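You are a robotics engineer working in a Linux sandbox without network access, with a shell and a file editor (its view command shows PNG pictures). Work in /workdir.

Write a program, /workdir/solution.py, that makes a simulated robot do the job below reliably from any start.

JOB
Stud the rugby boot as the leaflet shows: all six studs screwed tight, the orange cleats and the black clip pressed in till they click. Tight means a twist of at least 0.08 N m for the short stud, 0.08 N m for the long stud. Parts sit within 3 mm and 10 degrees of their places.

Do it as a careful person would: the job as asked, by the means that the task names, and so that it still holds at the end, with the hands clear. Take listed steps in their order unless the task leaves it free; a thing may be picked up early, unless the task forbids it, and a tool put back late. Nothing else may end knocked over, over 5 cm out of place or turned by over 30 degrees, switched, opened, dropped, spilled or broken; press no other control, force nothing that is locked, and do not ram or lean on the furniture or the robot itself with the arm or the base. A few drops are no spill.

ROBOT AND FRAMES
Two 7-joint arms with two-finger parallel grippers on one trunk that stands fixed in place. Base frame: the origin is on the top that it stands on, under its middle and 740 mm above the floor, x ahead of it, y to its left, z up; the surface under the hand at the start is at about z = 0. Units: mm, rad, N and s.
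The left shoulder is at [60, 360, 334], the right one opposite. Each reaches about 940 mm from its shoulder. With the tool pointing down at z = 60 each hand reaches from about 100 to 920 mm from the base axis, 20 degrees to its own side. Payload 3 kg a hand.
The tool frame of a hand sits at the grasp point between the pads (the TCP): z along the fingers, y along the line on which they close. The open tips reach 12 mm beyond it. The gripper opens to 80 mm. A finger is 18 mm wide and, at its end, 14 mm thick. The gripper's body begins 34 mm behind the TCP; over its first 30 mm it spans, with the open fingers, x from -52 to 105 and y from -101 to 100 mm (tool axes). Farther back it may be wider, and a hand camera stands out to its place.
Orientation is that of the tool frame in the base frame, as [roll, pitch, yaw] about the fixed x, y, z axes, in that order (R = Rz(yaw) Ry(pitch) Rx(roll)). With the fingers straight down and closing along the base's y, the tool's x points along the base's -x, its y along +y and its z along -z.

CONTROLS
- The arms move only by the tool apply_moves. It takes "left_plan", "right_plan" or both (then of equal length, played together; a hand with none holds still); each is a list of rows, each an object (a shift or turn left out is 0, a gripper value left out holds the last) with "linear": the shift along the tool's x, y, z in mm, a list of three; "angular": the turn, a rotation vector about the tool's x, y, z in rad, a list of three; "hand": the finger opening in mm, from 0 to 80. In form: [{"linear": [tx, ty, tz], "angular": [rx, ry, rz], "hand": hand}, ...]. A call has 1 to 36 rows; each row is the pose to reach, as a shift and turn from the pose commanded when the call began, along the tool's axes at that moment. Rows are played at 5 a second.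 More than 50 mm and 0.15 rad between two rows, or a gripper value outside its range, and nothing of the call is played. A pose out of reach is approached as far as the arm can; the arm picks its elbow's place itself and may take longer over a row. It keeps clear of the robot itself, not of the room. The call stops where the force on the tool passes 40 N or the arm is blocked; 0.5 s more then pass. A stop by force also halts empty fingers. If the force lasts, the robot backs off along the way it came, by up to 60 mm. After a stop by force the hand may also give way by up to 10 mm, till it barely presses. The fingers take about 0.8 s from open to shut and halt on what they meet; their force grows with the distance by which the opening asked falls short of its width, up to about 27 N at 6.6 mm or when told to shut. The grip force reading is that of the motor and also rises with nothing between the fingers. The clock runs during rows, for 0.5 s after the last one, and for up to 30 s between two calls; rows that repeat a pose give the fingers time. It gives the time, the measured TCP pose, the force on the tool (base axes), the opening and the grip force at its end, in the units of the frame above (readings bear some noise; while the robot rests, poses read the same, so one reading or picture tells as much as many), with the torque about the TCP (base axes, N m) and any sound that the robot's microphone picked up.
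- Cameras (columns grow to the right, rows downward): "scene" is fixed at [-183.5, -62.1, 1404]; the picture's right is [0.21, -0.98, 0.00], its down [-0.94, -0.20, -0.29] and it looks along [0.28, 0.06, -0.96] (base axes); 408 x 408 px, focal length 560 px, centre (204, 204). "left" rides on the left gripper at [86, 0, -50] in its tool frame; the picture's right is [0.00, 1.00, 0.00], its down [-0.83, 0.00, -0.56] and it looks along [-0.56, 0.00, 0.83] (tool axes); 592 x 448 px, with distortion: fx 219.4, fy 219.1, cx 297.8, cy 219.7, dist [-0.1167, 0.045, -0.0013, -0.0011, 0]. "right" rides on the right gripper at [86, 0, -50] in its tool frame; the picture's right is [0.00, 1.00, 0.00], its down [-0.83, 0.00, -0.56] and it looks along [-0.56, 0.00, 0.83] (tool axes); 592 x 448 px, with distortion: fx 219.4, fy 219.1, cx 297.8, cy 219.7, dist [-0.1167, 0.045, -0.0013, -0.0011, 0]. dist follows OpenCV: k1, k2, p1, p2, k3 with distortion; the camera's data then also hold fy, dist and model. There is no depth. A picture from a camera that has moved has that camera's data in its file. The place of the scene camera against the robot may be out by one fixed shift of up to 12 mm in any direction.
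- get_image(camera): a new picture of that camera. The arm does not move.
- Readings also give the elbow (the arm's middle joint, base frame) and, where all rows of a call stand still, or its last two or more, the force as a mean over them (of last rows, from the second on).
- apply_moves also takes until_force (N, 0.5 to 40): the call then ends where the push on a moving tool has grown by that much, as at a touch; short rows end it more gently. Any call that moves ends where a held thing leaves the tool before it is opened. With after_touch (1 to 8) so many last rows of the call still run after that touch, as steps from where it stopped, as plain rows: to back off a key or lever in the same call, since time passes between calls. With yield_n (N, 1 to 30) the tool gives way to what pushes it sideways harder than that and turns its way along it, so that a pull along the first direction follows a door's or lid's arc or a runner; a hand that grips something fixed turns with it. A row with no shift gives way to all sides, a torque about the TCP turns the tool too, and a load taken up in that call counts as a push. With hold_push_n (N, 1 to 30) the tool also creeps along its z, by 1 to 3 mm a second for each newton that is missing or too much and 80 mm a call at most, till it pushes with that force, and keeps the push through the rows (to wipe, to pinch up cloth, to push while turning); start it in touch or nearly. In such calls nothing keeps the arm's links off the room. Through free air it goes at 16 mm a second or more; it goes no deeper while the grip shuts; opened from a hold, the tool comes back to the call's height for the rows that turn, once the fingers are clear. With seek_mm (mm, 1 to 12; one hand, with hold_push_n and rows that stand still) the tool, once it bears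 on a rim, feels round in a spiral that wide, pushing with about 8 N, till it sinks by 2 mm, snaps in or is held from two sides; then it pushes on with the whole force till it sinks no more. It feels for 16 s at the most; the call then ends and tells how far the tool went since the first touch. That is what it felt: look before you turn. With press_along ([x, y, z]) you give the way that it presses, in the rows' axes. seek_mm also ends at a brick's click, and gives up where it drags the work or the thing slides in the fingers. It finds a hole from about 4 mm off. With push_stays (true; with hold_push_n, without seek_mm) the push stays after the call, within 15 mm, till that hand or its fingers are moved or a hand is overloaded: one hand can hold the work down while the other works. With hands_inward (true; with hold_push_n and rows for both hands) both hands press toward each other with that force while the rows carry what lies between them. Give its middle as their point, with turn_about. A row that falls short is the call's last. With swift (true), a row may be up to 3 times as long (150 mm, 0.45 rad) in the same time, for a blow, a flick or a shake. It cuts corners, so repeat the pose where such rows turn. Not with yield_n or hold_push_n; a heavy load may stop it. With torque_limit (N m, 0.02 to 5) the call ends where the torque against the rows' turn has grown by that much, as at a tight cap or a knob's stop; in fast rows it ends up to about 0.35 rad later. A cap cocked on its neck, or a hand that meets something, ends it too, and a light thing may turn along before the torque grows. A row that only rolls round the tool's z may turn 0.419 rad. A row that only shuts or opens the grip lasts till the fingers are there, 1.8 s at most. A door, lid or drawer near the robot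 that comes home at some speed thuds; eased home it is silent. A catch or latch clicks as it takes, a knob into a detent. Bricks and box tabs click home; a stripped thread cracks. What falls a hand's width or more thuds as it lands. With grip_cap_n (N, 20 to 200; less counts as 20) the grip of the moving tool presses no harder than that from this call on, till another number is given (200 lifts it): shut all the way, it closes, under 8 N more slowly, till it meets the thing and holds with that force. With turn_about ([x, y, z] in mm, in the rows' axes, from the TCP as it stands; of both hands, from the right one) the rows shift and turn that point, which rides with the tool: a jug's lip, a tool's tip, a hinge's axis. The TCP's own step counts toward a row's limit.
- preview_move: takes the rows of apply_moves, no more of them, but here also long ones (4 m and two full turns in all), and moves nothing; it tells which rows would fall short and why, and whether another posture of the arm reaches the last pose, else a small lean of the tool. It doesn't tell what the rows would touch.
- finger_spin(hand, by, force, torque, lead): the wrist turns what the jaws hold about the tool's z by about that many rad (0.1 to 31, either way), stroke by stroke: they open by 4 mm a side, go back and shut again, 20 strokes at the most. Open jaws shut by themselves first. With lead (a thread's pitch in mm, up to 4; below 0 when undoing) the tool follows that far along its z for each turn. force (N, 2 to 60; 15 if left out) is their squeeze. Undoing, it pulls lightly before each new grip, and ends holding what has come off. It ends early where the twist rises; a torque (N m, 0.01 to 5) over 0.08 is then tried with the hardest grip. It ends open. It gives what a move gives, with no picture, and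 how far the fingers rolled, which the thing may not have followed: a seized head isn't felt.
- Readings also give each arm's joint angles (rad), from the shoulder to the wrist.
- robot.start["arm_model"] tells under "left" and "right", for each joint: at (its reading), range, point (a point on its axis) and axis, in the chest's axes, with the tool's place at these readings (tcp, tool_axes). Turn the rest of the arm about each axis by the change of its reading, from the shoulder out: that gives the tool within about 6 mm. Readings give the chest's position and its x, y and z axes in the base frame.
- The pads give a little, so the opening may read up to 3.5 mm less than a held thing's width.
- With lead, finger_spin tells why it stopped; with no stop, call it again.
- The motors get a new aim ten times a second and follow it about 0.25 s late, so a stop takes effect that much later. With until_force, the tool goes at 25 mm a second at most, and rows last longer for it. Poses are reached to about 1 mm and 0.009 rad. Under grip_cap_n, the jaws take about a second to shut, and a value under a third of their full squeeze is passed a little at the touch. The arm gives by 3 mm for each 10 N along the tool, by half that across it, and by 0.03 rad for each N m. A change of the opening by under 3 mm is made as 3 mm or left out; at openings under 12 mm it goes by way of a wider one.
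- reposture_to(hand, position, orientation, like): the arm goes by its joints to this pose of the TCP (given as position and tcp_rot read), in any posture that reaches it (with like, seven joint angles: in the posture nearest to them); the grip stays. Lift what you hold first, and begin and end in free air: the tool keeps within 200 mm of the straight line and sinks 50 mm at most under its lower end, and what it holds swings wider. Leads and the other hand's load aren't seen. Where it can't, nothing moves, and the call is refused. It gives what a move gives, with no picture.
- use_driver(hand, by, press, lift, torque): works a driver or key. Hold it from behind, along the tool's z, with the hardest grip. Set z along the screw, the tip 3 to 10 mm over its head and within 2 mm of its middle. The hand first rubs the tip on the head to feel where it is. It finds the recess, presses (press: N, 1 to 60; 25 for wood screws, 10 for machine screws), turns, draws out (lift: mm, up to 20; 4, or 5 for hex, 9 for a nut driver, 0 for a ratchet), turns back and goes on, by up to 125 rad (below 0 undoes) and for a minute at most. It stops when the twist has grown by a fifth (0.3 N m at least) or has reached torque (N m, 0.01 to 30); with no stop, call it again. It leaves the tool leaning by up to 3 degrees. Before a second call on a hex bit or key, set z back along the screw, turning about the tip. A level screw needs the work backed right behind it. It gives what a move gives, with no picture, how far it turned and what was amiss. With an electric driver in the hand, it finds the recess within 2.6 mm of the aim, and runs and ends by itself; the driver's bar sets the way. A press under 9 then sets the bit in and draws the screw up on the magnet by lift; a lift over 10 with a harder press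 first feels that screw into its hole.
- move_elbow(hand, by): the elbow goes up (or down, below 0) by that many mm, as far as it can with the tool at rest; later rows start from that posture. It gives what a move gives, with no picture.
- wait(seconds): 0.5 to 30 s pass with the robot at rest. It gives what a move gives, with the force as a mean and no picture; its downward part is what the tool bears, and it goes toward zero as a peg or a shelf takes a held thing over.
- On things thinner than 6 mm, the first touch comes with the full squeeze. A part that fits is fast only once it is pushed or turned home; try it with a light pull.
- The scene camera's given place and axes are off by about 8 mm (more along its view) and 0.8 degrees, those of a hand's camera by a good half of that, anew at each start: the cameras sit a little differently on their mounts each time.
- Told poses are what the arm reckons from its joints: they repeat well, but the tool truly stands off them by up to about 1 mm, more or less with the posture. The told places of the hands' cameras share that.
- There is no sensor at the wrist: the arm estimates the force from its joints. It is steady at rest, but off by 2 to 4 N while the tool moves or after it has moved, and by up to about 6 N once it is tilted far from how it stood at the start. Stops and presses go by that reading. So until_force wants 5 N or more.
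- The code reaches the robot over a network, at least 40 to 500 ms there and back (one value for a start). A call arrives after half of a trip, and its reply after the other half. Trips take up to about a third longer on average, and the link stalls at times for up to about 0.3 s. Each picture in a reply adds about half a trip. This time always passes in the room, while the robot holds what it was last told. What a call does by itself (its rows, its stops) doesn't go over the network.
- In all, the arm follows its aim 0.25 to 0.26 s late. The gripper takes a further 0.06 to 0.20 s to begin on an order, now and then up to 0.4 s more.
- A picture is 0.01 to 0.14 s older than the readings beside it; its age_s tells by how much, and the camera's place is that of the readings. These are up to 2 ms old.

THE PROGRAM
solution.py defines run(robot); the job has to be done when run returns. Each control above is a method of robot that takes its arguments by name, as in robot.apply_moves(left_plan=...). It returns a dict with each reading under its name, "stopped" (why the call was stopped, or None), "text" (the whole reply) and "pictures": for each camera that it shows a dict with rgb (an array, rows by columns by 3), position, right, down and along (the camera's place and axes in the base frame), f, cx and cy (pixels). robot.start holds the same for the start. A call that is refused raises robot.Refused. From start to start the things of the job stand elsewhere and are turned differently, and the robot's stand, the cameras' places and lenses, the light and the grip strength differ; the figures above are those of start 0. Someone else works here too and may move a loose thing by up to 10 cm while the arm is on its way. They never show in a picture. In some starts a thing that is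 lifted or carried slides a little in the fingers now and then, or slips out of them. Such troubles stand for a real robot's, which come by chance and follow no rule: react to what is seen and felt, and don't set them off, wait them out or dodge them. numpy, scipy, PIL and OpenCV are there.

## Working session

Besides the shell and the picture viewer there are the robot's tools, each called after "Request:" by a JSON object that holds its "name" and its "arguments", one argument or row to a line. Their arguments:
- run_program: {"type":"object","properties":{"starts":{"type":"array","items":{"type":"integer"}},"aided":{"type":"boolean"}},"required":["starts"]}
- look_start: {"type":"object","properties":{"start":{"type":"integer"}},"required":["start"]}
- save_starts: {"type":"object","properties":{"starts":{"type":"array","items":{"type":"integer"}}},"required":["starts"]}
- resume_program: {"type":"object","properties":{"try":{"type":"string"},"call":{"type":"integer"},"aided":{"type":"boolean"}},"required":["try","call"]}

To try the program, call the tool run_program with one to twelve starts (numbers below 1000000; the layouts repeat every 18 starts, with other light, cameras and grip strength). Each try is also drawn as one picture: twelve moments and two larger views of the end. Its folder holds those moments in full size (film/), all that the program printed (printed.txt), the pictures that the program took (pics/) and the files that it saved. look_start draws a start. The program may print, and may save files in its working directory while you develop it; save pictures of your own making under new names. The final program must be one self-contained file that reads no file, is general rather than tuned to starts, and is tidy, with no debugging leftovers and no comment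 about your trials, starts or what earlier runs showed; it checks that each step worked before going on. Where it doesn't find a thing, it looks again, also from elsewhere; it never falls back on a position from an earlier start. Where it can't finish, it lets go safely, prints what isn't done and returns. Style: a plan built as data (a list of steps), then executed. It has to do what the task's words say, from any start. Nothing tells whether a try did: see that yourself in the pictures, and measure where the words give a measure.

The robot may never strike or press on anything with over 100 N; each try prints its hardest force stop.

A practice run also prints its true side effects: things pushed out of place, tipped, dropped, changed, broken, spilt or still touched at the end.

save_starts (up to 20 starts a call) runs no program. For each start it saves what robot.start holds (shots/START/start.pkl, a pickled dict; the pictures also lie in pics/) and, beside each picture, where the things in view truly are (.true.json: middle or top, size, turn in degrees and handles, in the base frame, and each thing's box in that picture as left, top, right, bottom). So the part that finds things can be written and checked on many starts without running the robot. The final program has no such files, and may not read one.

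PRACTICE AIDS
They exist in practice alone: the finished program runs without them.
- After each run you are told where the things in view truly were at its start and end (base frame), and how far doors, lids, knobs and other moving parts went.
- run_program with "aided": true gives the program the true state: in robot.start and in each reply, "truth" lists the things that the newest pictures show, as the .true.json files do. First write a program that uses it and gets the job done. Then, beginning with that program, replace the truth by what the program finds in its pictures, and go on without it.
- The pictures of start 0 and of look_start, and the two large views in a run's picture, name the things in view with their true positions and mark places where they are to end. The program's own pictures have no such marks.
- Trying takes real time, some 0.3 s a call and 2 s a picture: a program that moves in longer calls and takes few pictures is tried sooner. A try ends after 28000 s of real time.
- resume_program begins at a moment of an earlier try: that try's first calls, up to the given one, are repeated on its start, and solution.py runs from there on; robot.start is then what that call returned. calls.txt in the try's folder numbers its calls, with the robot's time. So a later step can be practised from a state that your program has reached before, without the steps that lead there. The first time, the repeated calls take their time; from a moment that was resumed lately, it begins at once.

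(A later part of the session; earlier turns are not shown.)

```bash
cd /workdir/dev; cat lg.sh tr.sh fit.sh; ./lg.sh 033_start15 376 470 200
```

```text
#!/bin/bash
# lg.sh run from to : compact log
awk -v a=$2 -v b=$3 '{ if ($1!="##") n=$1; if (n>=a && n<=b) print }' /workdir/runs/$1/log.txt | sed -E 's/ \[[-0-9. ]*\] (\[|$)/ \1/; s/\[ +/[/g; s/ +/ /g; s/ apply / /; s/^([0-9]+) [a-z_>]*>([a-z_]+>[a-z_]+>[a-z_]+) /\1 \2 /; s/ right / R /; s/ left / L /' | cut -c1-${4:-200}
#!/bin/bash
# tr.sh run [before] [after] : log lines round each trouble
grep -B${2:-3} -A${3:-0} "## TROUBLE" /workdir/runs/$1/log.txt | sed -E 's/ +/ /g; s/carry_out>//g; s/\[ /[/g; s/ apply / /; s/ \(the readings.*//; s/; the commanded.*//; s/ t=[0-9.]+//' | cut -c1-${4:-230}
#!/bin/bash
# fit.sh run from to : contact phases, compact
python3 - "$@" <<'P'
import sys,re
run,a,b=sys.argv[1],int(sys.argv[2]),int(sys.argv[3]); n=0; out=''
for l in open(f'/workdir/runs/{run}/log.txt'):
    if l[0].isdigit(): n=int(l.split()[0])
    if not a<=n<=b: continue
    if l.startswith('## boot'):
        v=re.search(r'\[([^]]*)\] (\d+)',l); t=re.search(r'rugby b (\[[^]]*\] y\S+ t\S+)',l); out+=f"\n boot {' '.join(v[1].split())} n{v[2]} {t[1] if t else ''} |"
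    elif l.startswith('## rise'): out+=' r'+l.split()[2]
    elif l.startswith(('## STEP','## TROUBLE')): out+='\n'+l[3:100].strip()
    elif re.search('bear_down|snap_in>line|catch_thread>line|finge ',l):
        p=re.search(r'p=\[([^]]*)\]',l)[1].split(); F=re.search(r'F=\[([^]]*)\]',l)[1].split()
        k='b' if 'bear_down' in l else 'S' if 'finge ' in l else ''
        if k=='b' and not out.rstrip().split()[-1].startswith('b'): out+=f'\n   {n} ({p[0]},{p[1]})'
        out+=f" {k}{p[2]}:{F[2]}"+(' SNAP' if 'heard' in l else '')+(' '+' '.join(re.findall(r'rolled: (\S+?)\'|(rose)',l)[0]) if k=='S' else '')+(' TIGHT' if 'rose' in l else '')
print(out)
P
377 go>grip>line L p=[209.9 -115. 196. ] gap=79.8 F=[0.9 0.4 -0.6] t=888.0 
379 inspect>go>reach L p=[323.3 -225.8 66.8] gap=79.8 F=[0.2 0.3 -0.5] t=890.1 
380 inspect>look>line L p=[323.4 -225.7 67.1] gap=79.8 F=[0.3 0.3 -0.4] t=891.0 
## match 1 cleat lying [323. -156.5] y65 f0 s2.83 l0.59 
382 go>grip>line L p=[323.4 -225.8 67. ] gap=33.3 F=[0.4 0.3 -0.5] t=894.4 
384 relocate>go>reach L p=[322.9 -155.9 54.9] gap=33.3 F=[0.7 -0.8 -0.1] t=899.2 
385 confirm>look>line L p=[322.9 -155.9 54.9] gap=33.3 F=[0.7 -0.9 -0.3] t=900.4 
## match 1 cleat lying [322.6 -156.1] y65 f0 s2.57 l2.57 
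387 relocate>pick>line L p=[322. -155.9 34.9] gap=33.3 F=[0.9 -0.1 0.8] t=901.9 
388 pick>settle>line L p=[322.7 -155.7 17.3] gap=33.3 F=[0.2 -0.8 0.2] t=903.3 
389 pick>settle>line L p=[322.8 -155.5 18.5] gap=33.3 F=[0.1 -0.4 -0.5] t=904.2 
390 pick>settle>line L p=[322.2 -156.7 17.2] gap=33.3 F=[0.8 -0.1 -0.3] t=905.1 
391 pick>settle>line L p=[322.8 -155.3 18.3] gap=33.3 F=[0.4 -0.4 -0.7] t=906.0 
392 relocate>pick>line L p=[322.8 -155.7 14.8] gap=33.3 F=[0.5 -0.5 -0.4] t=907.1 
393 pick>grip>line L p=[322.8 -155.7 14.8] gap=18.7 F=[0.6 -0.6 -0.4] t=908.2 
394 relocate>pick>line L p=[323.1 -155.8 55.4] gap=18.7 F=[0.1 -0.6 -1.4] t=909.7 
396 relocate>go>reach L p=[368.2 -180.9 119.4] gap=18.7 F=[0.9 0.2 0.2] t=914.7 
397 relocate>go>reach L p=[376. -149.9 55.6] gap=18.7 F=[0.3 -1. 0.1] t=917.8 
398 relocate>set_down>line L p=[375.4 -149.6 28. ] gap=18.7 F=[0.3 -1.3 0.4] t=918.7 
399 relocate>set_down>line L p=[375.5 -149. 16.1] gap=18.7 F=[0.5 -0.9 0.2] t=920.6 
400 set_down>grip>line L p=[376. -149.3 15.5] gap=31.7 F=[0.5 -0.6 -0.5] t=921.8 
401 relocate>set_down>line L p=[375.9 -149.4 55.3] gap=31.7 F=[0.2 -1.6 -0.6] t=923.1 
402 go>grip>line L p=[375.7 -149.6 55.5] gap=79.7 F=[0.5 -1.4 -0.3] t=924.5 
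404 inspect>go>reach L p=[348.2 -215.1 67.7] gap=79.7 F=[0.3 -0.4 1.4] t=929.5 
405 inspect>look>line L p=[348.5 -214.8 67.7] gap=79.7 F=[0.4 -0.4 1.1] t=930.4 
## match 1 cleat lying [374.7 -149.3] y-80 f0 s2.61 l0.53 
407 go>grip>line L p=[348.4 -214.8 67.6] gap=33.9 F=[0.4 -0.3 1.1] t=933.4 
409 relocate>go>reach L p=[374.9 -149.3 55.7] gap=33.9 F=[1.6 -1.1 0.6] t=938.3 
410 confirm>look>line L p=[374.7 -149.2 55.7] gap=33.9 F=[1.6 -1.4 0.1] t=939.6 
## match 1 cleat lying [375.1 -148.9] y-80 f0 s3.10 l3.10 
412 relocate>pick>line L p=[375.3 -149. 35.5] gap=33.9 F=[-0.1 0. 0.5] t=941.1 
413 pick>settle>line L p=[374.6 -148.5 18.8] gap=33.9 F=[0.3 -1.1 0.6] t=942.5 
414 pick>settle>line L p=[375.4 -149.4 18.7] gap=33.9 F=[0. -1.2 -0.1] t=943.4 
415 pick>settle>line L p=[374.2 -149.4 18.7] gap=33.9 F=[0.2 -1.4 -0.2] t=944.3 
416 pick>settle>line L p=[374.7 -148.4 17.3] gap=33.9 F=[-0.3 -1.1 -0.5] t=945.2 
417 relocate>pick>line L p=[374.9 -148.8 15.1] gap=33.9 F=[-0.4 -0.8 0. ] t=946.3 
418 pick>grip>line L p=[374.8 -148.7 15. ] gap=18.6 F=[-0.4 -0.9 0. ] t=947.6 
419 relocate>pick>line L p=[374.1 -148.7 55.3] gap=18.6 F=[1. -0.8 -1.5] t=949.1 
421 relocate>go>reach L p=[374. -224. 55.5] gap=18.6 F=[0.7 0.2 -0.5] t=950.5 
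422 relocate>set_down>line L p=[374.5 -224.2 27.9] gap=18.6 F=[0.5 0.1 -0.4] t=951.4 
423 relocate>set_down>line L p=[374.3 -224.1 15.8] gap=18.6 F=[1.1 -1. -0.7] t=953.3 
424 set_down>grip>line L p=[374.4 -224.1 15.9] gap=31.5 F=[1. -0.9 -0.7] t=954.4 
425 relocate>set_down>line L p=[374.3 -223.8 55.4] gap=31.5 F=[0. -0.8 -1.7] t=955.7 
426 go>grip>line L p=[374.3 -224.1 55.5] gap=79.5 F=[0.1 -0.8 -1.6] t=957.4 
428 inspect>go>reach L p=[355.1 -174.4 142.7] gap=79.5 F=[1. -1. -0.6] t=962.4 
429 inspect>go>reach L p=[341.3 -144.2 111.5] gap=79.5 F=[-0.1 -0.4 0. ] t=966.2 
430 inspect>look>line L p=[341.6 -144. 111.7] gap=79.5 F=[0.2 -0.3 -0.2] t=967.1 
## match 1 cleat lying [373.8 -223.5] y-80 f0 s2.75 l0.60 
432 go>grip>line L p=[341.6 -144. 111.6] gap=33.9 F=[0.2 -0.3 -0.1] t=970.2 
434 relocate>go>reach L p=[359.5 -186.5 121. ] gap=33.9 F=[0.3 -0.7 0.1] t=975.2 
435 relocate>go>reach L p=[373.8 -222.5 54.7] gap=33.9 F=[0.4 -1. -0.6] t=979.0 
436 confirm>look>line L p=[373.8 -222.6 55.1] gap=33.9 F=[0.4 -1.3 -0.4] t=980.3 
## match 1 cleat lying [374.2 -223.1] y-80 f0 s2.92 l2.92 
438 relocate>pick>line L p=[374. -222.9 35.9] gap=33.9 F=[0.5 -0.5 0.2] t=981.7 
439 pick>settle>line L p=[374.3 -222.6 18.3] gap=33.9 F=[0.2 -0.5 -0.3] t=983.1 
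440 pick>settle>line L p=[373.8 -223.7 18.2] gap=33.9 F=[0.9 0. -0.3] t=984.1 
441 relocate>pick>line L p=[374. -223.6 15.5] gap=33.9 F=[0.7 0.3 -0.3] t=985.2 
442 pick>grip>line L p=[374. -223.5 15.4] gap=18.6 F=[0.7 0.2 -0.3] t=986.3 
443 relocate>pick>line L p=[373. -223.1 54.5] gap=18.6 F=[0.8 -1.2 0. ] t=987.8 
445 relocate>go>reach L p=[374. -150.1 56.3] gap=18.6 F=[0.7 -1.3 -0.1] t=989.2 
446 relocate>set_down>line L p=[374.2 -150.3 28.3] gap=18.4 F=[0.9 -0.5 0.7] t=990.1 
447 relocate>set_down>line L p=[374.2 -149.9 16. ] gap=18.6 F=[0.3 -0.4 0.3] t=992.0 
448 set_down>grip>line L p=[374.2 -149.8 16. ] gap=31.5 F=[0.3 -0.3 0.3] t=993.1 
449 relocate>set_down>line L p=[374.6 -149.9 55.8] gap=31.5 F=[1.3 -1.2 -1.7] t=994.5 
450 go>grip>line L p=[374.5 -150.2 55.7] gap=79.5 F=[1.5 -1.3 -1.6] t=996.1 
452 inspect>go>reach L p=[347.1 -215.8 66.4] gap=79.5 F=[0.6 -0.4 -0.6] t=1001.1 
453 inspect>look>line L p=[347.3 -215.6 66.5] gap=79.5 F=[0.7 -0.3 -0.6] t=1002.1 
## match 1 cleat lying [373.8 -150.1] y-80 f0 s2.56 l0.49 
455 go>grip>line L p=[347. -215.9 66.4] gap=33.4 F=[1.2 -0.5 -0.5] t=1005.0 
457 relocate>go>reach L p=[373.7 -150.7 56. ] gap=33.4 F=[1. -0.7 -0.1] t=1010.0 
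458 confirm>look>line L p=[373.7 -150.3 55.9] gap=33.4 F=[1.2 -0.6 -0.7] t=1011.4 
## match 1 cleat lying [374.6 -149.3] y-79 f0 s3.04 l3.02 
460 relocate>pick>line L p=[373.5 -149.3 34.3] gap=33.4 F=[1.3 -1. 0.1] t=1012.8 
461 pick>settle>line L p=[374. -149.8 18.2] gap=33.4 F=[2.2 -1.2 0.2] t=1014.2 
462 relocate>pick>line L p=[374.2 -149.8 15.7] gap=33.4 F=[1. -1.4 -0.1] t=1015.3 
463 pick>grip>line L p=[374.2 -149.8 15.6] gap=18.4 F=[1. -1.4 0. ] t=1016.4 
464 relocate>pick>line L p=[374.2 -149. 55.1] gap=18.4 F=[1. -0.8 -0.2] t=1017.9 
466 relocate>go>reach L p=[374.3 -224.9 55.9] gap=18.4 F=[0.4 0.2 -1.3] t=1019.4 
467 relocate>set_down>line L p=[373.7 -224.8 27.5] gap=18.4 F=[1.5 -1.4 -0.6] t=1020.5 
468 relocate>set_down>line L p=[373.3 -224.6 15.8] gap=18.4 F=[1.3 -0.4 -0.1] t=1022.4 
469 set_down>grip>line L p=[373.4 -224.5 15.8] gap=31.4 F=[1.3 -0.4 -0.1] t=1023.5 
470 relocate>set_down>line L p=[373.9 -225.4 55.5] gap=31.4 F=[1.4 -1.5 0.1] t=1024.7 
```

```bash
cd /workdir/dev; cat src/65_plan.py src/75_look.py src/70_rig.py
```

```text
# ---------------------------------------------------------------- choosing grips, spots and views

HOVER = 40.0
TIP_CLEARANCE = 2.8
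SEAT_TO_TCP = 13.5
SEAT_TO_PINCH, PINCH_STANDOFF = 9.0, 3.3
VIEW_DISTANCES = (130, 155, 190, 235)
FAR = 650.0
AWKWARD, NO_HOLD_COST = 8.0, 16.0
DIAGONAL_COST = {"cleat": 0.7, "clip": 2.0}
PITCHES = np.r_[-0.66:-0.3:0.04, -0.28:0.9:0.07]


@dataclass
class Poses:
    """Tool poses, each with its opening, its cost and the way by which the hand comes and leaves."""
    p: np.ndarray
    R: np.ndarray
    opening: np.ndarray
    cost: np.ndarray
    back: np.ndarray
    width: np.ndarray

    @classmethod
    def of(cls, p, R, opening, cost=0.0, width=0.0):
        n = np.zeros(len(p))
        return cls(p, R, opening + n, cost + n, np.zeros_like(p), width + n)

    def __getitem__(self, index):
        return Poses(*(v[index] for v in vars(self).values()))

    def __len__(self):
        return len(self.cost)

    def hover(self):
        return self.p + self.back * HOVER


def tip_depth(R):
    """How far the lowest corner of the fingers lies under the TCP."""
    return -TIP * R[..., 2, 2] + 9 * np.abs(R[..., 2, 0])


def righting(part, closing, pitch):
    """For grips with these closing axes: the pitch to add so that the part comes nearest to its
    ready rest, and the angle that is then left."""
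    shape = SHAPES[part.kind]
    tilt = np.radians(shape.rests[shape.ready][0])
    ups = np.array([[0, s * np.sin(tilt), np.cos(tilt)] for s in (1, -1)]) @ part.pose()[1].T
    added = np.clip(pitch + np.arctan2(np.cross(ups, UP) @ closing.T, ups[:, 2:]), -0.43, 0.75) - pitch
    left = np.arccos(np.clip(apply(exp_rot(added[..., None] * closing), ups[:, None])[..., 2], -1, 1))
    return np.take_along_axis(added, left.argmin(0)[None], 0)[0], left.min(0)


def loose_grips(part):
    """Grips from all sides that are good enough to carry a part to an open spot."""
    askew, pitch, shift, style = combinations(np.radians(np.arange(0, 360, 7.5)), PITCHES, (0, -4, 4), range(4))
    spare, aside, awkward = vec((13, 0, 0), (7, 0, 1), (44, 18, 3), (44, -18, 3))[style].T
    R = tool(part.yaw + askew, pitch)
    corners = part.corners()
    level = unit(R[:, :, 0] * vec(1, 1, 0))
    across = R[:, :, 1] @ (corners - part.middle()).T * (np.abs(level @ (corners - part.middle()).T) < 11)
    weights = [np.exp(2 * (side - side.max(1, keepdims=True))) for side in (across, -across)]
    near, far = (weight @ corners / weight.sum(1, keepdims=True) for weight in weights)
    p = (near + far) / 2 - 6 * R[:, :, 2] + shift[:, None] * level
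    p += aside[:, None] * R[:, :, 1]
    p[:, 2] = np.maximum(p[:, 2], part.floor + TIP_CLEARANCE + tip_depth(R))
    local = (corners - p[:, None]) @ R
    inside = np.minimum(TIP - local[..., 2], 9 - np.abs(local[..., 0]))
    cover = np.min([np.where(weight > 0.2, inside, -9).max(1) for weight in weights], 0)
    width = np.ptp(across, axis=1)
    slant = norm(np.cross(unit(near - far), R[:, :, 1])) + np.abs(np.sin(2 * askew)) ** 3 * DIAGONAL_COST.get(part.kind, 0)
    cost = (4 * slant + 2 * np.abs(pitch) + 0.2 * np.abs(shift) + awkward + 0.3 * np.maximum(4 - cover, 0) ** 2
            + np.abs(np.cos(askew) if part.kind == "clip" else np.sin(askew)) + 15 * righting(part, R[:, :, 1], pitch)[1])
    return Poses.of(p, R, width + spare, cost, width)[(cover > -1) & (width + spare <= 80)]


def pinch(kind):
    """The tool's pose, in the frame of a lying part, when it pinches the foot with the fingers against the seat."""
    return vec(0, TIP + TIP_CLEARANCE - SHAPES[kind].rests["lying"][1], -SEAT_TO_PINCH), frame(vec(0, -1, 0), -UP)


def final_grips(kind, p, R):
    """The grips from which a part gets fitted or handed over, at its ready poses p (n, 3), R (n, 3, 3)."""
    shape = SHAPES[kind]
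    if shape.ready == "upright":
        return Poses.of(np.vstack([p + R[..., 2] * SEAT_TO_TCP] * 2), np.vstack([R @ tool(0), R @ tool(np.pi)]),
                        shape.grip_width + 10, width=shape.grip_width)
    at, axes = pinch(kind)
    return Poses.of(p + R @ (at - PINCH_STANDOFF * UP), R @ axes, max(shape.foot_width + 5, 13), width=shape.foot_width)


def room_for(p, R, opening, things):
    """The room round the hand at each pose; room beside the fingers counts double."""
    if not len(p):
        return np.zeros(0)
    body = box_gaps(placed(HAND_BODY, p, R), np.array([*things, TABLE]), 25).min(-1)
    return np.minimum(body, 2 * box_gaps(placed(finger_boxes(opening), p, R), things, 13).min(-1))


def with_room(poses, things, least):
    """The poses that have room, also on a short way out, with the cost of a tight fit added."""
    room = room_for(poses.p, poses.R, poses.opening, things)
    poses, room = poses[room > least], room[room > least]
    best = np.zeros(len(poses))
    for slope in (0.0, -0.35, 0.35, -0.7, 0.7, -1.1, 1.1):
        k = np.flatnonzero(best < 0.9 * room)
        p, R, opening = poses.p[k], poses.R[k], poses.opening[k]
        back = UP * np.cos(slope) + unit(R[:, :, 0] * vec(1, 1, 0)) * np.sin(slope)
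        way = np.min([room[k], *(room_for(p + back * d, R, opening, things) for d in (8, 20, HOVER))], 0)
        poses.back[k[way > best[k]]] = back[way > best[k]]
        best[k] = np.maximum(best[k], way)
    poses.cost = poses.cost + 40 / (best + 1)
    return poses[best > least]


def reach_cost(side, p, R, things):
    """How awkward each tool pose is for an arm; infinite where it can't take the pose."""
    if not len(p):
        return np.zeros(0)
    q, _ = track(side, REST_JOINTS, *swing(side, REST_JOINTS[6], *rest_pose(side), p, R, fractions(6)))
    q, room = track(side, q[:, -1], p[:, None], R[:, None])
    links = link_boxes(side, q[:, 0])
    cost = (10 * np.maximum(0.3 - room, 0) + 30 * np.maximum(q[:, 0, 3] - EASY_ELBOW, 0) + 0.5 * np.abs(q[:, 0, 2])
            + np.maximum(norm((p - SHOULDER[side])[:, :2]) - FAR, 0) / 35
            + (50 - box_gaps(links, foreign(side, TRUNK), 50).min(-1)) / 8)
    return np.where((room > 0) & (box_gaps(links, foreign(side, things), 1).min(-1) > 0), cost, np.inf)


def ranked(poses, things, handicaps, least, most_awkward=np.inf):
    """(side, pose) pairs with room and in reach, best first; handicaps gives a cost for each usable arm."""
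    poses, pool = poses[np.argsort(poses.cost)], []
    for k in range(0, len(poses), 400):
        batch = with_room(poses[k:k + 400], things, least)
        for side, handicap in handicaps.items():
            awkward = np.maximum(*(reach_cost(side, p, batch.R, things) for p in (batch.p, batch.hover())))
            pool += [(handicap + batch.cost[i] + awkward[i], side, batch[i]) for i in np.flatnonzero(awkward < most_awkward)]
        pool.sort(key=lambda option: option[0])
        while pool and (k + 400 >= len(poses) or pool[0][0] < poses.cost[k + 400] + 4):
            yield pool.pop(0)[1:]


def set_downs(scene, part, grip, takers):
    """Tool poses that put a gripped part on an open spot, best where one of the takers can get its final hold."""
    shape, things = SHAPES[part.kind], scene.things(part)
    added = righting(part, grip.R[None, :, 1], np.arcsin(grip.R[2:, 0]))[0][0]
    tip = exp_rot(added * grip.R[:, 1])
    corners, axes = (part.corners() - grip.p) @ tip.T, tip @ part.pose()[1]
    facing = heading(-axes[:, 2]) if shape.ready == "lying" else heading(axes[:, 0]) + np.pi / 2
    spots = scene.open_spots(part)
    k, yaw = combinations(np.arange(len(spots)), np.radians(np.arange(0, 360, 20)))
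    holds = final_grips(part.kind, *resting_pose(part.kind, shape.ready, spots[k], yaw))[:len(k)]
    room = room_for(holds.p, holds.R, holds.opening, things)
    holds, cost = holds[room > 14], np.full(len(k), NO_HOLD_COST)
    for side, handicap in takers.items():
        awkward = np.max([reach_cost(side, holds.p + lift * UP, turn(2, askew) @ holds.R, things)
                          for lift, askew in ((0, 0.2), (HOVER, -0.2))], 0)
        cost[room > 14] = np.minimum(cost[room > 14], np.where(awkward < AWKWARD, handicap + awkward, np.inf))
    spin = turn(2, yaw - facing)
    p = np.c_[spots[k], 0 * k] - spin @ ((corners.max(0) + corners.min(0)) / 2)
    p[:, 2] = max(0.6 - corners[:, 2].min(), TIP_CLEARANCE + tip_depth(tip @ grip.R))
    carried = norm(spots[k] - part.xy)
    cost += (25 - np.maximum(room, 0)) / 4 + carried / 150 + 0.3 * np.abs(wrap(yaw - facing)) + 3 * part.staged * (carried < 60)
    return Poses.of(p, spin @ tip @ grip.R, grip.width + 12, cost)


def view_poses(target, things, near, earlier):
    """Tool poses from which the hand's camera sees a point: from above, or from another side than earlier views."""
    slants = [0 * UP, *(slant * way for slant in ((0.4, 0.8) if earlier else (0.3, 0.6)) for way in stadium(0, 1, 8)[0])]
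    yaw, pitch, reach, k = combinations(np.radians(np.arange(0, 360, 22.5)), (0.0, 0.25), VIEW_DISTANCES, range(len(slants)))
    way, R = unit(UP + np.array(slants)[k]), tool(yaw, pitch)
    eye = target + reach[:, None] * way
    sight = apply(inv(R @ CAMERA_AXES), -way)
    framed = (np.abs(sight[:, 0]) < 0.7 * sight[:, 2]) & (np.abs(sight[:, 1] / sight[:, 2] + 0.35) < 0.43)
    rim = target + 16 * stadium(0, 1, 6)[0]
    blocked = hidden(eye[:, None], rim + 0 * eye[:, None], things).mean(1)
    cost = reach / 70 + 12 * blocked + 0.25 * norm(log_rot(near.T @ R))
    if earlier:
        cost += 8 * (1.3 - np.min([norm(way - unit(view.p - target)) for view in earlier], 0))
    else:
        cost += 3.5 * norm(way - UP)
    return Poses.of(eye - R @ CAMERA_AT, R, 80, cost)[framed & (blocked < 0.7)]


# ---------------------------------------------------------------- looking round

SWEEP = ((400, 130, 0.2), (190, 125, 0.45), (310, 340, 0.45))
SWEEP_Z = 370.0
SWEEP_SHIFTS = ((0, 0), (60, -50), (20, 70))
ROUND_THE_BOOT = (((-30, 0, 260), 0.0, 0.3), ((0, -30, 250), 1.57, 0.2), ((30, 0, 260), 3.1, 0.2), ((60, 0, 280), 0.0, 0.45))
LEAFLET_PUSH = 40.0
LEAST_MATCH = {"long stud": 1.1, "short stud": 0.85, "cleat": 1.5, "clip": 1.1}


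def look_from(rig, arm, eye, yaw, pitch):
    """The view from a camera position, as a list that is empty if the arm can't get there."""
    R = tool(yaw, pitch)
    p = eye - R @ CAMERA_AT
    arm.grip(80)
    return [rig.look(arm)] if arm.reach(p, R) or arm.retire() and arm.reach(p, R) else []


def sweep(rig):
    """Views of the whole table from both hands, each time from other places."""
    dx, dy = SWEEP_SHIFTS[rig.sweeps % len(SWEEP_SHIFTS)]
    rig.sweeps += 1
    views = []
    for side in sorted(SIDES, key=rig.favouring_the_busy_arm().get):
        arm = rig.use(side)
        for x, y, pitch in SWEEP:
            views += look_from(rig, arm, vec(x + dx, -MIRROR[side] * (y + dy), SWEEP_Z), 0.0, pitch)
    return views


def find_boot(rig):
    """Find the boot, and learn on it how each hand's camera sits on its mount."""
    scene = rig.scene
    views = sweep(rig)
    pose, score = match_sole(views, vec(320, 0, SOLE_Z, 0, 0, 0), PLACES, 260, np.radians(np.arange(-30, 31, 2)), 1.5)
    if score < 0.03:
        raise Trouble("the boot's sockets do not show in the pictures")
    scene.boot = scene.jig = pose
    for side in sorted(SIDES, key=rig.favouring_the_busy_arm().get):
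        arm, s = rig.use(side), MIRROR[side]
        close = [view for eye, yaw, pitch in ROUND_THE_BOOT
                 for view in look_from(rig, arm, pose[:3] * vec(1, 1, 0) + eye * vec(1, s, 1), s * yaw, pitch)]
        sightings = [sighting for view in close for sighting in sight_boot(view, scene.boot, PLACES)[1]]
        scene.boot, arm.camera_fix, agreeing = fit_boot(sightings, scene.boot, np.zeros(6))
        if len(agreeing) < 18:
            arm.camera_fix = np.zeros(6)
            raise Trouble(f"the {side} camera shows only {len(agreeing)} clear sockets and slots in {len(close)} views")
        views += close
    scene.jig = scene.boot
    for view in views:
        view.correct(rig.arms[view.side].camera_fix)
    rig.views = views


def survey(rig, least=0.33):
    """Map the table afresh: the leaflet, the other things on it and the loose parts."""
    scene = rig.scene
    views, rig.views = rig.views or sweep(rig), []
    leaflet, agreeing = locate_leaflet(views, scene.jig)
    if agreeing > 1.0:
        scene.leaflet = leaflet
    elif scene.leaflet is None:
        raise Trouble("the leaflet does not show in the pictures")
    table = TableMap(views, scene)
    scene.bins, scene.flats = table.bins(), table.flats(scene)
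    scene.parts = table.parts(scene, least)


def choose(rig, kind):
    """The loose part of a kind to go on with; the table is searched again if none is known."""
    for least in (0.33, 0.2, 0.12, None):
        parts = [part for part in rig.scene.parts if part.kind == kind]
        if parts:
            return min(parts, key=lambda part: (part.failures, not part.staged, part.seen_by is None))
        if least:
            survey(rig, least)
    raise Trouble(f"no loose {kind} shows on the table")


def inspect(rig, part, handicaps):
    """Measure a part from close by, from several sides if its pose is in doubt; forget it if it isn't there."""
    scene, views, least = rig.scene, [], LEAST_MATCH[part.kind]
    while len(views) < 3:
        near = rig.arms[min(handicaps, key=handicaps.get)].R
        poses = view_poses(part.middle(), scene.tall_things(), near, views)
        arm, _ = rig.go(ranked(poses, scene.things(), handicaps, 10), opening=True)
        if not arm:
            break
        handicaps = {arm.side: 0.0}
        views.append(rig.look(arm))
        seen, score, lead = match_part(views, scene, part, 20, SHAPES[part.kind].rests, np.radians(np.arange(0, 360, 15)))
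        plain = seen.rest == "lying" and part.kind != "clip" and score > 1.2 * least and lead > 0.15 * score
        if plain or score < 0.5 * least:
            break
    if not views:
        part.failures += 1
        raise Trouble(f"no hand gets a view of the {part.kind} at {np.round(part.xy)}")
    scene.parts.remove(part)
    if score > least:
        others = [other for other in scene.parts if norm(other.xy - seen.xy) > 9]
        scene.parts = [replace(seen, seen_by=views[0].side, floor=scene.floor(seen.xy)), *others]


def confirm(rig, arm, part):
    """The part as the hand sees it from just before the grip, or None if it no longer lies as it did."""
    view = rig.look(arm)
    corners = part.corners()
    if (view.shows(corners) & ~hidden(view.p, corners, rig.scene.tall_things())).mean() < 0.7:
        return part
    seen, score, _ = match_part([view], rig.scene, part, 8, [part.rest], [part.yaw])
    if score > 0.55 * LEAST_MATCH[part.kind] and norm(seen.xy - part.xy) < 5 and abs(wrap(seen.yaw - part.yaw)) < 0.13:
        return seen
    part.seen_by = None
    return None


def make_room(rig):
    """Slide the leaflet's stand a little way back from the parts at its foot."""
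    scene = rig.scene
    foot, axes = scene.leaflet
    R, way = tool(heading(axes[:, 0]), -0.6), axes[:, 0]
    touch = foot + way * 55 + UP * 130
    options = Poses.of((touch - way * 20)[None], R[None], 80)
    arm, _ = rig.go([(side, options[0]) for side in sorted(SIDES, key=rig.favouring_the_busy_arm().get)], opening=True)
    if not arm:
        raise Trouble("no hand reaches the leaflet")
    scene.leaflet_slid = True
    arm.line(touch + way * LEAFLET_PUSH, step=3, until_force=14)
    arm.line(touch - way * 20)
    survey(rig)


# ---------------------------------------------------------------- the robot and what it knows

EITHER = {"left": 0.0, "right": 0.0}


class Rig:
    def __init__(self, robot):
        self.robot, self.last = robot, robot.start
        self.scene, self.views, self.sweeps = Scene(), [], 0
        self.aims, self.turned = {}, {}
        self.arms = {side: Arm(self, side) for side in SIDES}

    def call(self, name, **arguments):
        try:
            self.last = getattr(self.robot, name)(**arguments)
        except self.robot.Refused as refusal:
            raise Trouble(f"{name} was refused: {refusal}") from refusal
        return self.last

    def other(self, arm):
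        return self.arms[opposite(arm.side)]

    def use(self, side):
        """An arm, with the other one out of its way."""
        self.arms[opposite(side)].retire()
        return self.arms[side]

    def obstacles(self, arm, ignore=None):
        return np.array([TABLE, *self.scene.things(ignore), *self.other(arm).boxes()])

    def look(self, arm):
        arm.line(arm.p)
        return View(self.robot.get_image(camera=arm.side)["pictures"][arm.side], arm)

    def favouring_the_busy_arm(self):
        return {side: 1.0 * arm.resting() for side, arm in self.arms.items()}

    def go(self, options, hover=False, opening=False, ignore=None):
        """Bring a hand to the first of the (side, pose) options that it can reach, or to a short way before it."""
        failed = []
        for side, pose in islice(options, 400):
            if any(side == s and norm(pose.p - q.p) < 40 and norm(log_rot(q.R.T @ pose.R)) < 0.12 for s, q in failed):
                continue
            arm = self.use(side)
            if opening:
                arm.grip(pose.opening)
            aim = (pose.hover(), pose.R, pose.p, ignore) if hover else (pose.p, pose.R)
            if arm.reach(*aim) or len(failed) % 3 == 0 and arm.retire() and arm.reach(*aim):
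                return arm, pose
            failed.append((side, pose))
            if len(failed) > 10:
                break
        return None, None


def opposite(side):
    return SIDES[side == "left"]
```

```bash
cd /workdir/dev; cat offl.py; cat src/60_scene.py; cat src/30_motion.py; ls ../runs/033_start15 | head -20
```

```text
# offline world from saved truth
import sys; sys.path.insert(0,'/workdir/dev')
exec(open('/workdir/dev/sol.py').read()); exec(open('/workdir/dev/dbg.py').read()); exec(open('/workdir/dev/truthrig.py').read())
from layouts import things as _things
BOOTS={1:(306,-100),4:(356,-50),13:(356,50)}
ODD={(12,'cleat holder'):dict(centre=[295,-150,8],yaw=-110),(17,'stud holder'):dict(centre=[345,215,8],yaw=-105)}
def layout(n):
    T=_things(n); names=[t['name'] for t in T]
    if 'rugby boot' not in names: T.append(dict(name='rugby boot',centre=[*BOOTS[n],79],size=[248,88,95],yaw=-90))
    B=vec(*[t for t in T if t['name']=='rugby boot'][0]['centre'])
    for name,off,size,z in (('stud holder',(10,235),(84,132,16),8),('cleat holder',(10,-240),(92,132,16),8),('parts bin',(245,445),(150,235,125),63),('clipboard',(245,-445),(320,230,18),9)):
        if name not in names and (n,name) in ODD: T.append(dict(name=name,size=size,**ODD[n,name]))
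        elif name not in names: T.append(dict(name=name,centre=[B[0]+off[0],B[1]+off[1],z],size=size,yaw=-90))
    return T
import glob
class FakeArm:
    def __init__(s,d,side): s.side=side; s.d=d; s.camera_fix=np.zeros(6)
    def measured(s): r=s.d['read']; return vec(*r[s.side+'_position']),Rotation.from_euler('xyz',r[s.side+'_tcp_rot']).as_matrix()
    def hand_boxes(s): return np.vstack([finger_boxes(s.d['read'][s.side+'_finger_gap']),HAND_BODY])
def load(f):
    d=pickle.load(open(f,'rb')); v=View(d['pic'],FakeArm(d,'left' if f.endswith('left.pkl') else 'right')); v.d=d; v.f=f
    if d.get('fix') is not None: v.correct(d['fix'])
    return v
def loads(pat): return [load(f) for f in sorted(glob.glob('/workdir/runs/'+pat))]
def save(ims,cols,name='/workdir/v.png'):
    H=max(i.shape[0] for i in ims);W=max(i.shape[1] for i in ims)
    o=np.zeros(((len(ims)+cols-1)//cols*H,cols*W,3),np.uint8)
    for k,i in enumerate(ims):
        if i.ndim==2: i=np.dstack([i]*3)
        o[k//cols*H:k//cols*H+i.shape[0],k%cols*W:k%cols*W+i.shape[1]]=np.clip(i,0,255)
    cv2.imwrite(name,o[...,::-1])
def true_scene(n):
    T=layout(n); S=Scene(); B=[t for t in T if 'boot' in t['name']][0]['centre']; S.boot=vec(B[0],B[1],SOLE_Z,0,0,0); S.jig=S.boot.copy()
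    S.parts=[true_part(t) for t in T if t['name'] in KIND]; true_fixtures(S,T)
    return S
def draw(v,boxes,s=3,col=(0,255,0),im=None):
    if im is None: im=np.ascontiguousarray(cv2.resize(v.rgb,None,fx=s,fy=s,interpolation=cv2.INTER_CUBIC).clip(0,255).astype(np.uint8))
    for b in boxes:
        for ax in range(3):
            for s1 in(-1,1):
                for s2 in(-1,1):
                    c=np.zeros((9,3)); c[:,ax]=np.linspace(-1,1,9); c[:,(ax+1)%3]=s1; c[:,(ax+2)%3]=s2
                    uv=v.project(b[3]+(c*b[4])@b[:3].T)
                    cv2.polylines(im,[((uv+.5)*s).astype(np.int32)],False,col,1)
    return im
def crop(v,im,pt,s,h):
    c=((v.project(pt)+.5)*s).astype(int); im=np.pad(im,((h,h),(h,h),(0,0))); return im[max(c[1],0):c[1]+2*h,max(c[0],0):c[0]+2*h]

def pushed(n):
    S=true_scene(n); lf=[t for t in layout(n) if t['name']=='leaflet'][0]; rel=lf['centre'][0]-S.boot[0]; lf['centre'][0]+=min(296-rel,42); lf['yaw']=-90; S.leaflet=true_leaflet(lf); return S
def calibrated(pat,S):
    V=loads(pat); pose=S.boot
    for side in SIDES:
        W=[v for v in V if v.f.endswith(side+'.pkl')]; C=[v for v in W if 'calib' in v.f]
        for v in C: v.correct(np.zeros(6))
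        sg=sum((sight_boot(v,pose,PLACES)[1] for v in C),[]); pose,fix,seen=fit_boot(sg,pose,np.zeros(6)); print(side,pose,fix,len(seen))
        for v in W: v.correct(fix)
    return V
import os
def run_views(folder):
    V=loads(folder+'/*.pkl'); fix={v.side:v.d['fix'] for v in V}
    for v in V: v.correct(fix[v.side]); v.tag=os.path.basename(v.f).split('_',1)[1].rsplit('_',1)[0]; v.n=int(os.path.basename(v.f)[:4]); v.T=v.d['truth'] or []
    return V
def loose(T): return [true_part(t) for t in T if t['name'] in KIND and t['centre'][2]<40]
def target(v,V=None):
    P=loose(v.T)
    if not P: return None
    if v.tag in('hover','confirm'): p,R=FakeArm(v.d,v.side).measured(); aim=p[:2]
    else: aim=v.p[:2]
    return min(P,key=lambda q:norm(q.xy-aim))
D=[18,19,20,23,24,25,26,30,31,32,33,35]


# ---------------------------------------------------------------- what is known of the table

TABLE = span((-200, 1000), (-1000, 1000), (-50, 0))
JIG = np.array([span((-47, 44), (-128, 128), (0, 12)), span((-28, 28), (14, 114), (12, 36)),
                span((-40, 40), (-100, -72), (12, 86))])
BOOT = np.array([span((-43, 45), (-100, 0), (-43, 4)), span((-32, 30), (-124, -100), (-40, 3)),
                 span((-34, 34), (0, 110), (-28, 2)), span((-25, 25), (110, 123), (-60, -3)),
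                 span((-31, 31), (-50, 110), (-43, -28)), span((-27, 27), (-40, 110), (-62, -43)),
                 span((-23, 23), (-10, 112), (-92, -62))])
WALL = span((365, 500), (-1000, 1000), (0, 1000))
LEAFLET_LEAN = np.radians(29)
LEAFLET = box(turn(1, LEAFLET_LEAN) @ vec(40, 0, 149), (40, 290, 150), turn(1, LEAFLET_LEAN))


@dataclass
class Scene:
    boot: np.ndarray = None
    jig: np.ndarray = None
    leaflet: tuple = None
    leaflet_slid: bool = False
    bins: list = field(default_factory=list)
    parts: list = field(default_factory=list)
    fitted: list = field(default_factory=list)
    flats: list = field(default_factory=list)

    def on_boot(self, at):
        origin, R = boot_axes(self.boot)
        return origin + R @ at

    def on_jig(self, at):
        """Where a point of the boot lies when the boot sits on its jig as it was found."""
        origin, R = boot_axes(self.jig)
        return origin + R @ at

    def mouth(self, place):
        return self.on_boot(place.at)

    def jig_boxes(self):
        return placed(JIG, self.jig[:3] * vec(1, 1, 0), turn(2, self.jig[5] / 100))

    def floor(self, xy):
        """The height of what a part lies on at this point."""
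        under = [b for b in (self.jig_boxes()[0], *self.flats) if (np.abs((xy - b[3, :2]) @ b[:2, :2]) < b[4, :2] - 1).all()]
        return max(map(top, under), default=0.0)

    def tall_things(self):
        """Boxes round all that a hand's body could meet, but for the table."""
        things = [TRUNK, np.reshape(self.bins, (-1, 5, 3))]
        if self.leaflet is not None:
            things.append(placed(LEAFLET[None], *self.leaflet))
        if self.boot is not None:
            heads = [box(place.at + UP * 11, (10, 13, 11)) for place in self.fitted]
            things.append(placed(np.array([*BOOT, *heads]), *boot_axes(self.boot)))
            things += [self.jig_boxes(), placed(WALL[None], self.jig[:3] * vec(1, 1, 0), np.eye(3))]
        return np.vstack(things)

    def solids(self):
        return np.array([*self.tall_things(), *self.flats])

    def things(self, but=None):
        return np.array([*self.solids(), *(part.box() for part in self.parts if part is not but)])

    def open_spots(self, but):
        """Points of the bare table round the boot."""
        x, y = combinations(np.arange(150, self.jig[0] + 120, 25), self.jig[1] + np.arange(-350, 351, 25))
        gaps = box_gaps(box(np.c_[x, y, 0 * x + 10], (20, 20, 10)), self.things(but))
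        return np.c_[x, y][gaps > 12]

# ---------------------------------------------------------------- moving the arms

ROW_MM, ROW_RAD, ROWS_PER_CALL = 45.0, 0.14, 20
TRAVEL_Z = 200.0
JOINT_STEP = 0.8
HELD_PART = span((-30, 30), (-30, 30), (4, 26))


def fractions(n):
    return np.arange(1, n + 1) / n


class Arm:
    """One arm: keeps the pose last commanded, and turns poses into rows."""

    def __init__(self, rig, side):
        self.rig, self.side = rig, side
        self.opening, self.laden = 80.0, False
        self.camera_fix = np.zeros(6)
        self.p, self.R = self.measured()

    def reading(self, name):
        return np.array(self.rig.last[f"{self.side}_{name}"], float)

    def measured(self):
        return self.reading("position"), Rotation.from_euler("xyz", self.reading("tcp_rot")).as_matrix()

    def joints(self):
        return self.reading("joint angles")

    def gap(self):
        return float(self.reading("finger_gap"))

    def push(self):
        """How hard the tool bears downward."""
        return self.reading("contact_force")[2]

    def resting(self):
        return norm(self.p - rest_pose(self.side)[0]) < 10 and np.abs(self.joints() - REST_JOINTS).max() < 0.3

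    def hand_boxes(self):
        return np.vstack([finger_boxes(max(self.opening, self.gap())), HAND_BODY] + [[HELD_PART]] * self.laden)

    def boxes(self):
        return np.vstack([placed(self.hand_boxes(), *self.measured()), link_boxes(self.side, self.joints())])

    def rows(self, p, R):
        """Poses as shifts and turns from the commanded one; a turn past half a circle goes on growing."""
        turns = log_rot(self.R.T @ R)
        for before, w in zip(turns, turns[1:]):
            if norm(w - before) > np.pi:
                w *= 1 - 2 * np.pi / norm(w)
        return [{"linear": (self.R.T @ (a - self.p)).tolist(), "angular": w.tolist()} for a, w in zip(p, turns)]

    def call(self, name, **arguments):
        """A control that leaves the tool at a place of its own choosing."""
        reply = self.rig.call(name, **arguments)
        self.p, self.R = self.measured()
        return reply

    def play(self, p, R, opening=None, **options):
        """Pass through the poses, one row each; gives the last reply."""
        for k in range(0, len(p), ROWS_PER_CALL):
            rows = self.rows(p[k:k + ROWS_PER_CALL], R[k:k + ROWS_PER_CALL])
            if opening is not None:
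                rows[0]["hand"] = self.opening = float(opening)
            reply = self.rig.call("apply_moves", **{f"{self.side}_plan": rows}, **options)
            self.p, self.R = p[k + len(rows) - 1], R[k + len(rows) - 1]
            if reply["stopped"] or "hold_push_n" in options or norm(self.measured()[0] - self.p) > 12:
                self.p, self.R = self.measured()
                break
        return reply

    def line(self, p, R=None, step=ROW_MM, rest=0, **options):
        """A straight move with at most step mm to the row, and rest rows of standing still."""
        R = self.R if R is None else R
        n = int(np.ceil(max(norm(p - self.p) / step, norm(log_rot(self.R.T @ R)) / ROW_RAD, 1)))
        return self.play(*straight(self.p, self.R, p, R, np.r_[fractions(n), np.ones(rest)]), **options)

    def settle(self, p, R=None, step=ROW_MM, within=0.45, **options):
        """A straight move through free air, corrected by the readings till it is close."""
        R = self.R if R is None else R
        reply = self.line(p, R, step, **options)
        for _ in range(3):
            at, axes = self.measured()
            if reply["stopped"] or norm(at - p) > 6:
                raise Trouble(f"the {self.side} hand stopped {norm(at - p):.0f} mm short ({reply['stopped']})")
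            if norm(at - p) < within and norm(log_rot(axes.T @ R)) < 0.012:
                break
            self.p, self.R = (self.p + at) / 2 if norm(self.p - at) < 0.8 else at, axes
            reply = self.line(p, R)

    def grip(self, opening):
        if abs(opening - self.opening) >= 3:
            self.line(self.p, opening=opening)

    def routes(self, p, R, obstacles):
        """Clear routes to a pose, shortest first."""
        p0, R0, q0 = self.p, self.R, self.joints()
        hand = self.hand_boxes()
        margin = min(8.0, box_gaps(placed(hand, np.array([p0, p]), np.array([R0, R])), obstacles).min() - 0.5)
        outs, ins = (self.ways_up(a, A, hand, obstacles, margin) for a, A in ((p0, R0), (p, R)))
        corners = np.array([[p0, *a, *b[::-1], p] for a in outs for b in ins])
        corners = corners[np.argsort(norm(np.diff(corners, axis=1)).sum(1))]
        for batch, bulge in product(np.array_split(corners, np.arange(6, len(corners), 12)), (1.0, 0.2)):
            ps, Rs = self.through(batch, bulge, R0, R, (3, 4, 16, 4, 3))
            q, room = track(self.side, q0, ps, Rs)
            easy = q[..., 3].max(1) < np.maximum(q[:, -1, 3], max(q0[3], CRAMPED_ELBOW)) + 0.04
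            for k in np.flatnonzero((room > 0) & easy):
                if (box_gaps(placed(hand, ps[k], Rs[k]), obstacles).min() >= margin
                        and box_gaps(link_boxes(self.side, q[k]), foreign(self.side, obstacles)).min() > 0):
                    yield self.paced(batch[k], bulge, R0, R)

    def ways_up(self, p, R, hand, obstacles, margin):
        """Pairs of corners that lead clear from a pose up to the height for travel."""
        outward = unit((p - SHOULDER[self.side]) * vec(1, 1, 0))
        ways = [(p, p)]
        for first in (p - R[:, 2] * 50, p - R[:, 2] * 110, p + UP * 50, p + UP * 110):
            for aside in (0 * UP, outward * 70, outward * 140, vec(-70, 0, 0)):
                for z in (TRAVEL_Z, TRAVEL_Z + 110):
                    if p[2] < z - 10:
                        low = p + (first - p) * min(1, (z - p[2]) / max(first[2] - p[2], 1))
                        ways.append((low, low + aside + UP * (z - low[2])))
        ways = np.unique(np.round(ways, 6), axis=0)
        u = fractions(8)[:, None, None]
        along = np.concatenate([p + u * (ways[:, 0] - p), ways[:, 0] + u * (ways[:, 1] - ways[:, 0])])
        ways = ways[box_gaps(placed(hand, along, R), obstacles).min((0, 2)) >= margin]
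        return ways[np.argsort(norm(ways[:, 0] - p) + norm(ways[:, 1] - ways[:, 0]))]

    def through(self, corners, bulge, R0, R1, counts):
        """Poses along routes (n, 6, 3): two straight legs, a swing and two straight legs."""
        A, B = (np.broadcast_to(R, (len(corners), 3, 3)) for R in (R0, R1))
        legs = straight, straight, partial(swing, self.side, self.joints()[6], bulge=bulge), straight, straight
        poses = [leg(corners[:, k], A if k < 3 else B, corners[:, k + 1], A if k < 2 else B, fractions(n))
                 for k, (leg, n) in enumerate(zip(legs, counts)) if n]
        return [np.concatenate(part, 1) for part in zip(*poses)]

    def paced(self, corners, bulge, R0, R1):
        """One route as rows within the robot's limits."""
        p, R = swing(self.side, self.joints()[6], corners[2], R0, corners[3], R1, np.linspace(0, 1, 41), bulge)
        counts = np.ceil(norm(np.diff(corners, axis=0)) / ROW_MM - 1e-3).astype(int)
        counts[2] = np.ceil(40 * max(norm(np.diff(p, axis=0)).max() / ROW_MM,
                                     norm(log_rot(inv(R[:-1]) @ R[1:])).max() / ROW_RAD, 1e-3))
        return [part[0] for part in self.through(corners[None], bulge, R0, R1, counts)]

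    def in_reach(self, p, R):
        keep = np.unique(np.linspace(0, len(p) - 1, 36).round().astype(int))
        reply = self.rig.robot.preview_move(**{f"{self.side}_plan": self.rows(p[keep], R[keep])})
        return "fall short" not in reply["text"]

    def reach(self, p, R, onward=None, ignore=None):
        """Go to a pose by a clear route, if there is one and a further point can be reached from there."""
        for ps, Rs in islice(self.routes(p, R, self.rig.obstacles(self, ignore)), 3):
            further = [] if onward is None else [(p + onward) / 2, onward]
            if self.in_reach(np.array([*ps, *further]), np.array([*Rs, *[R] * len(further)])):
                reply = self.play(ps, Rs)
                if not reply["stopped"] and 3 < norm(self.measured()[0] - p) < 25:
                    reply = self.line(p, R, rest=2)
                short = norm(self.measured()[0] - p)
                if reply["stopped"] or short > 6:
                    self.p, self.R = self.measured()
                    raise Trouble(f"the {self.side} hand stopped {short:.0f} mm short on its way ({reply['stopped']})")
                return True
        return False

    def travel(self, p, R, onward=None):
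        """Go to a pose, if need be by way of the rest pose."""
        if not (self.reach(p, R, onward) or self.retire() and self.reach(p, R, onward)):
            raise Trouble(f"no clear route for the {self.side} hand to {np.round(p)}")

    def retire(self):
        """Go out of the other arm's way and into the usual posture; tells whether that took a move."""
        if self.resting():
            return False
        if not self.reach(*rest_pose(self.side)):
            any(self.reach(self.p + way * length, self.R) for length in (160, 60) for way in (UP, -self.R[:, 2]))
        if not self.resting():
            for q in self.joint_route(REST_JOINTS):
                at, axes = chain(self.side, q)
                self.call("reposture_to", hand=self.side, position=at[6].tolist(), like=q.tolist(),
                          orientation=Rotation.from_matrix(axes[6]).as_euler("xyz").tolist())
        return True

    def joint_route(self, goal):
        """Postures, close to one another, that lead clear to a goal; if need be by way of a random one."""
        start, obstacles = self.joints(), self.rig.obstacles(self)
        spread = np.random.default_rng().normal(size=(150, 7)) * fractions(150)[:, None] * 0.8
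        vias = np.clip([goal, *((start + goal) / 2 + spread)], JOINT_LOW + 0.15, JOINT_HIGH - 0.15)
        u = fractions(10)[:, None, None]
        paths = np.concatenate([start + u * (vias - start), vias + u * (goal - vias)])
        at, axes = chain(self.side, paths)
        gaps = np.minimum(box_gaps(placed(self.hand_boxes(), at[6], axes[6]), obstacles).min((0, 2)),
                          box_gaps(link_boxes(self.side, paths), foreign(self.side, obstacles)).min((0, 2)))
        best = np.argmax(gaps - 4 * (norm(vias - start) + norm(goal - vias)) + 5 * (np.arange(len(vias)) == 0))
        if gaps[best] < 5:
            raise Trouble(f"the {self.side} arm has no clear way back")
        legs = (start, vias[best]), (vias[best], goal)
        return [a + u * (b - a) for a, b in legs for u in fractions(int(np.ceil(np.abs(b - a).max() / JOINT_STEP)))]
0007_sweep_left.pkl
0011_sweep_left.pkl
0015_sweep_left.pkl
0022_sweep_right.pkl
0026_sweep_right.pkl
0030_sweep_right.pkl
0034_find_boot_right.pkl
0039_find_boot_right.pkl
0043_find_boot_right.pkl
0048_find_boot_right.pkl
0054_find_boot_left.pkl
0058_find_boot_left.pkl
0062_find_boot_left.pkl
0067_find_boot_left.pkl
0071_inspect_left.pkl
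0080_confirm_right.pkl
0087_inspect_right.pkl
0092_inspect_right.pkl
0100_confirm_right.pkl
0133_inspect_right.pkl
```

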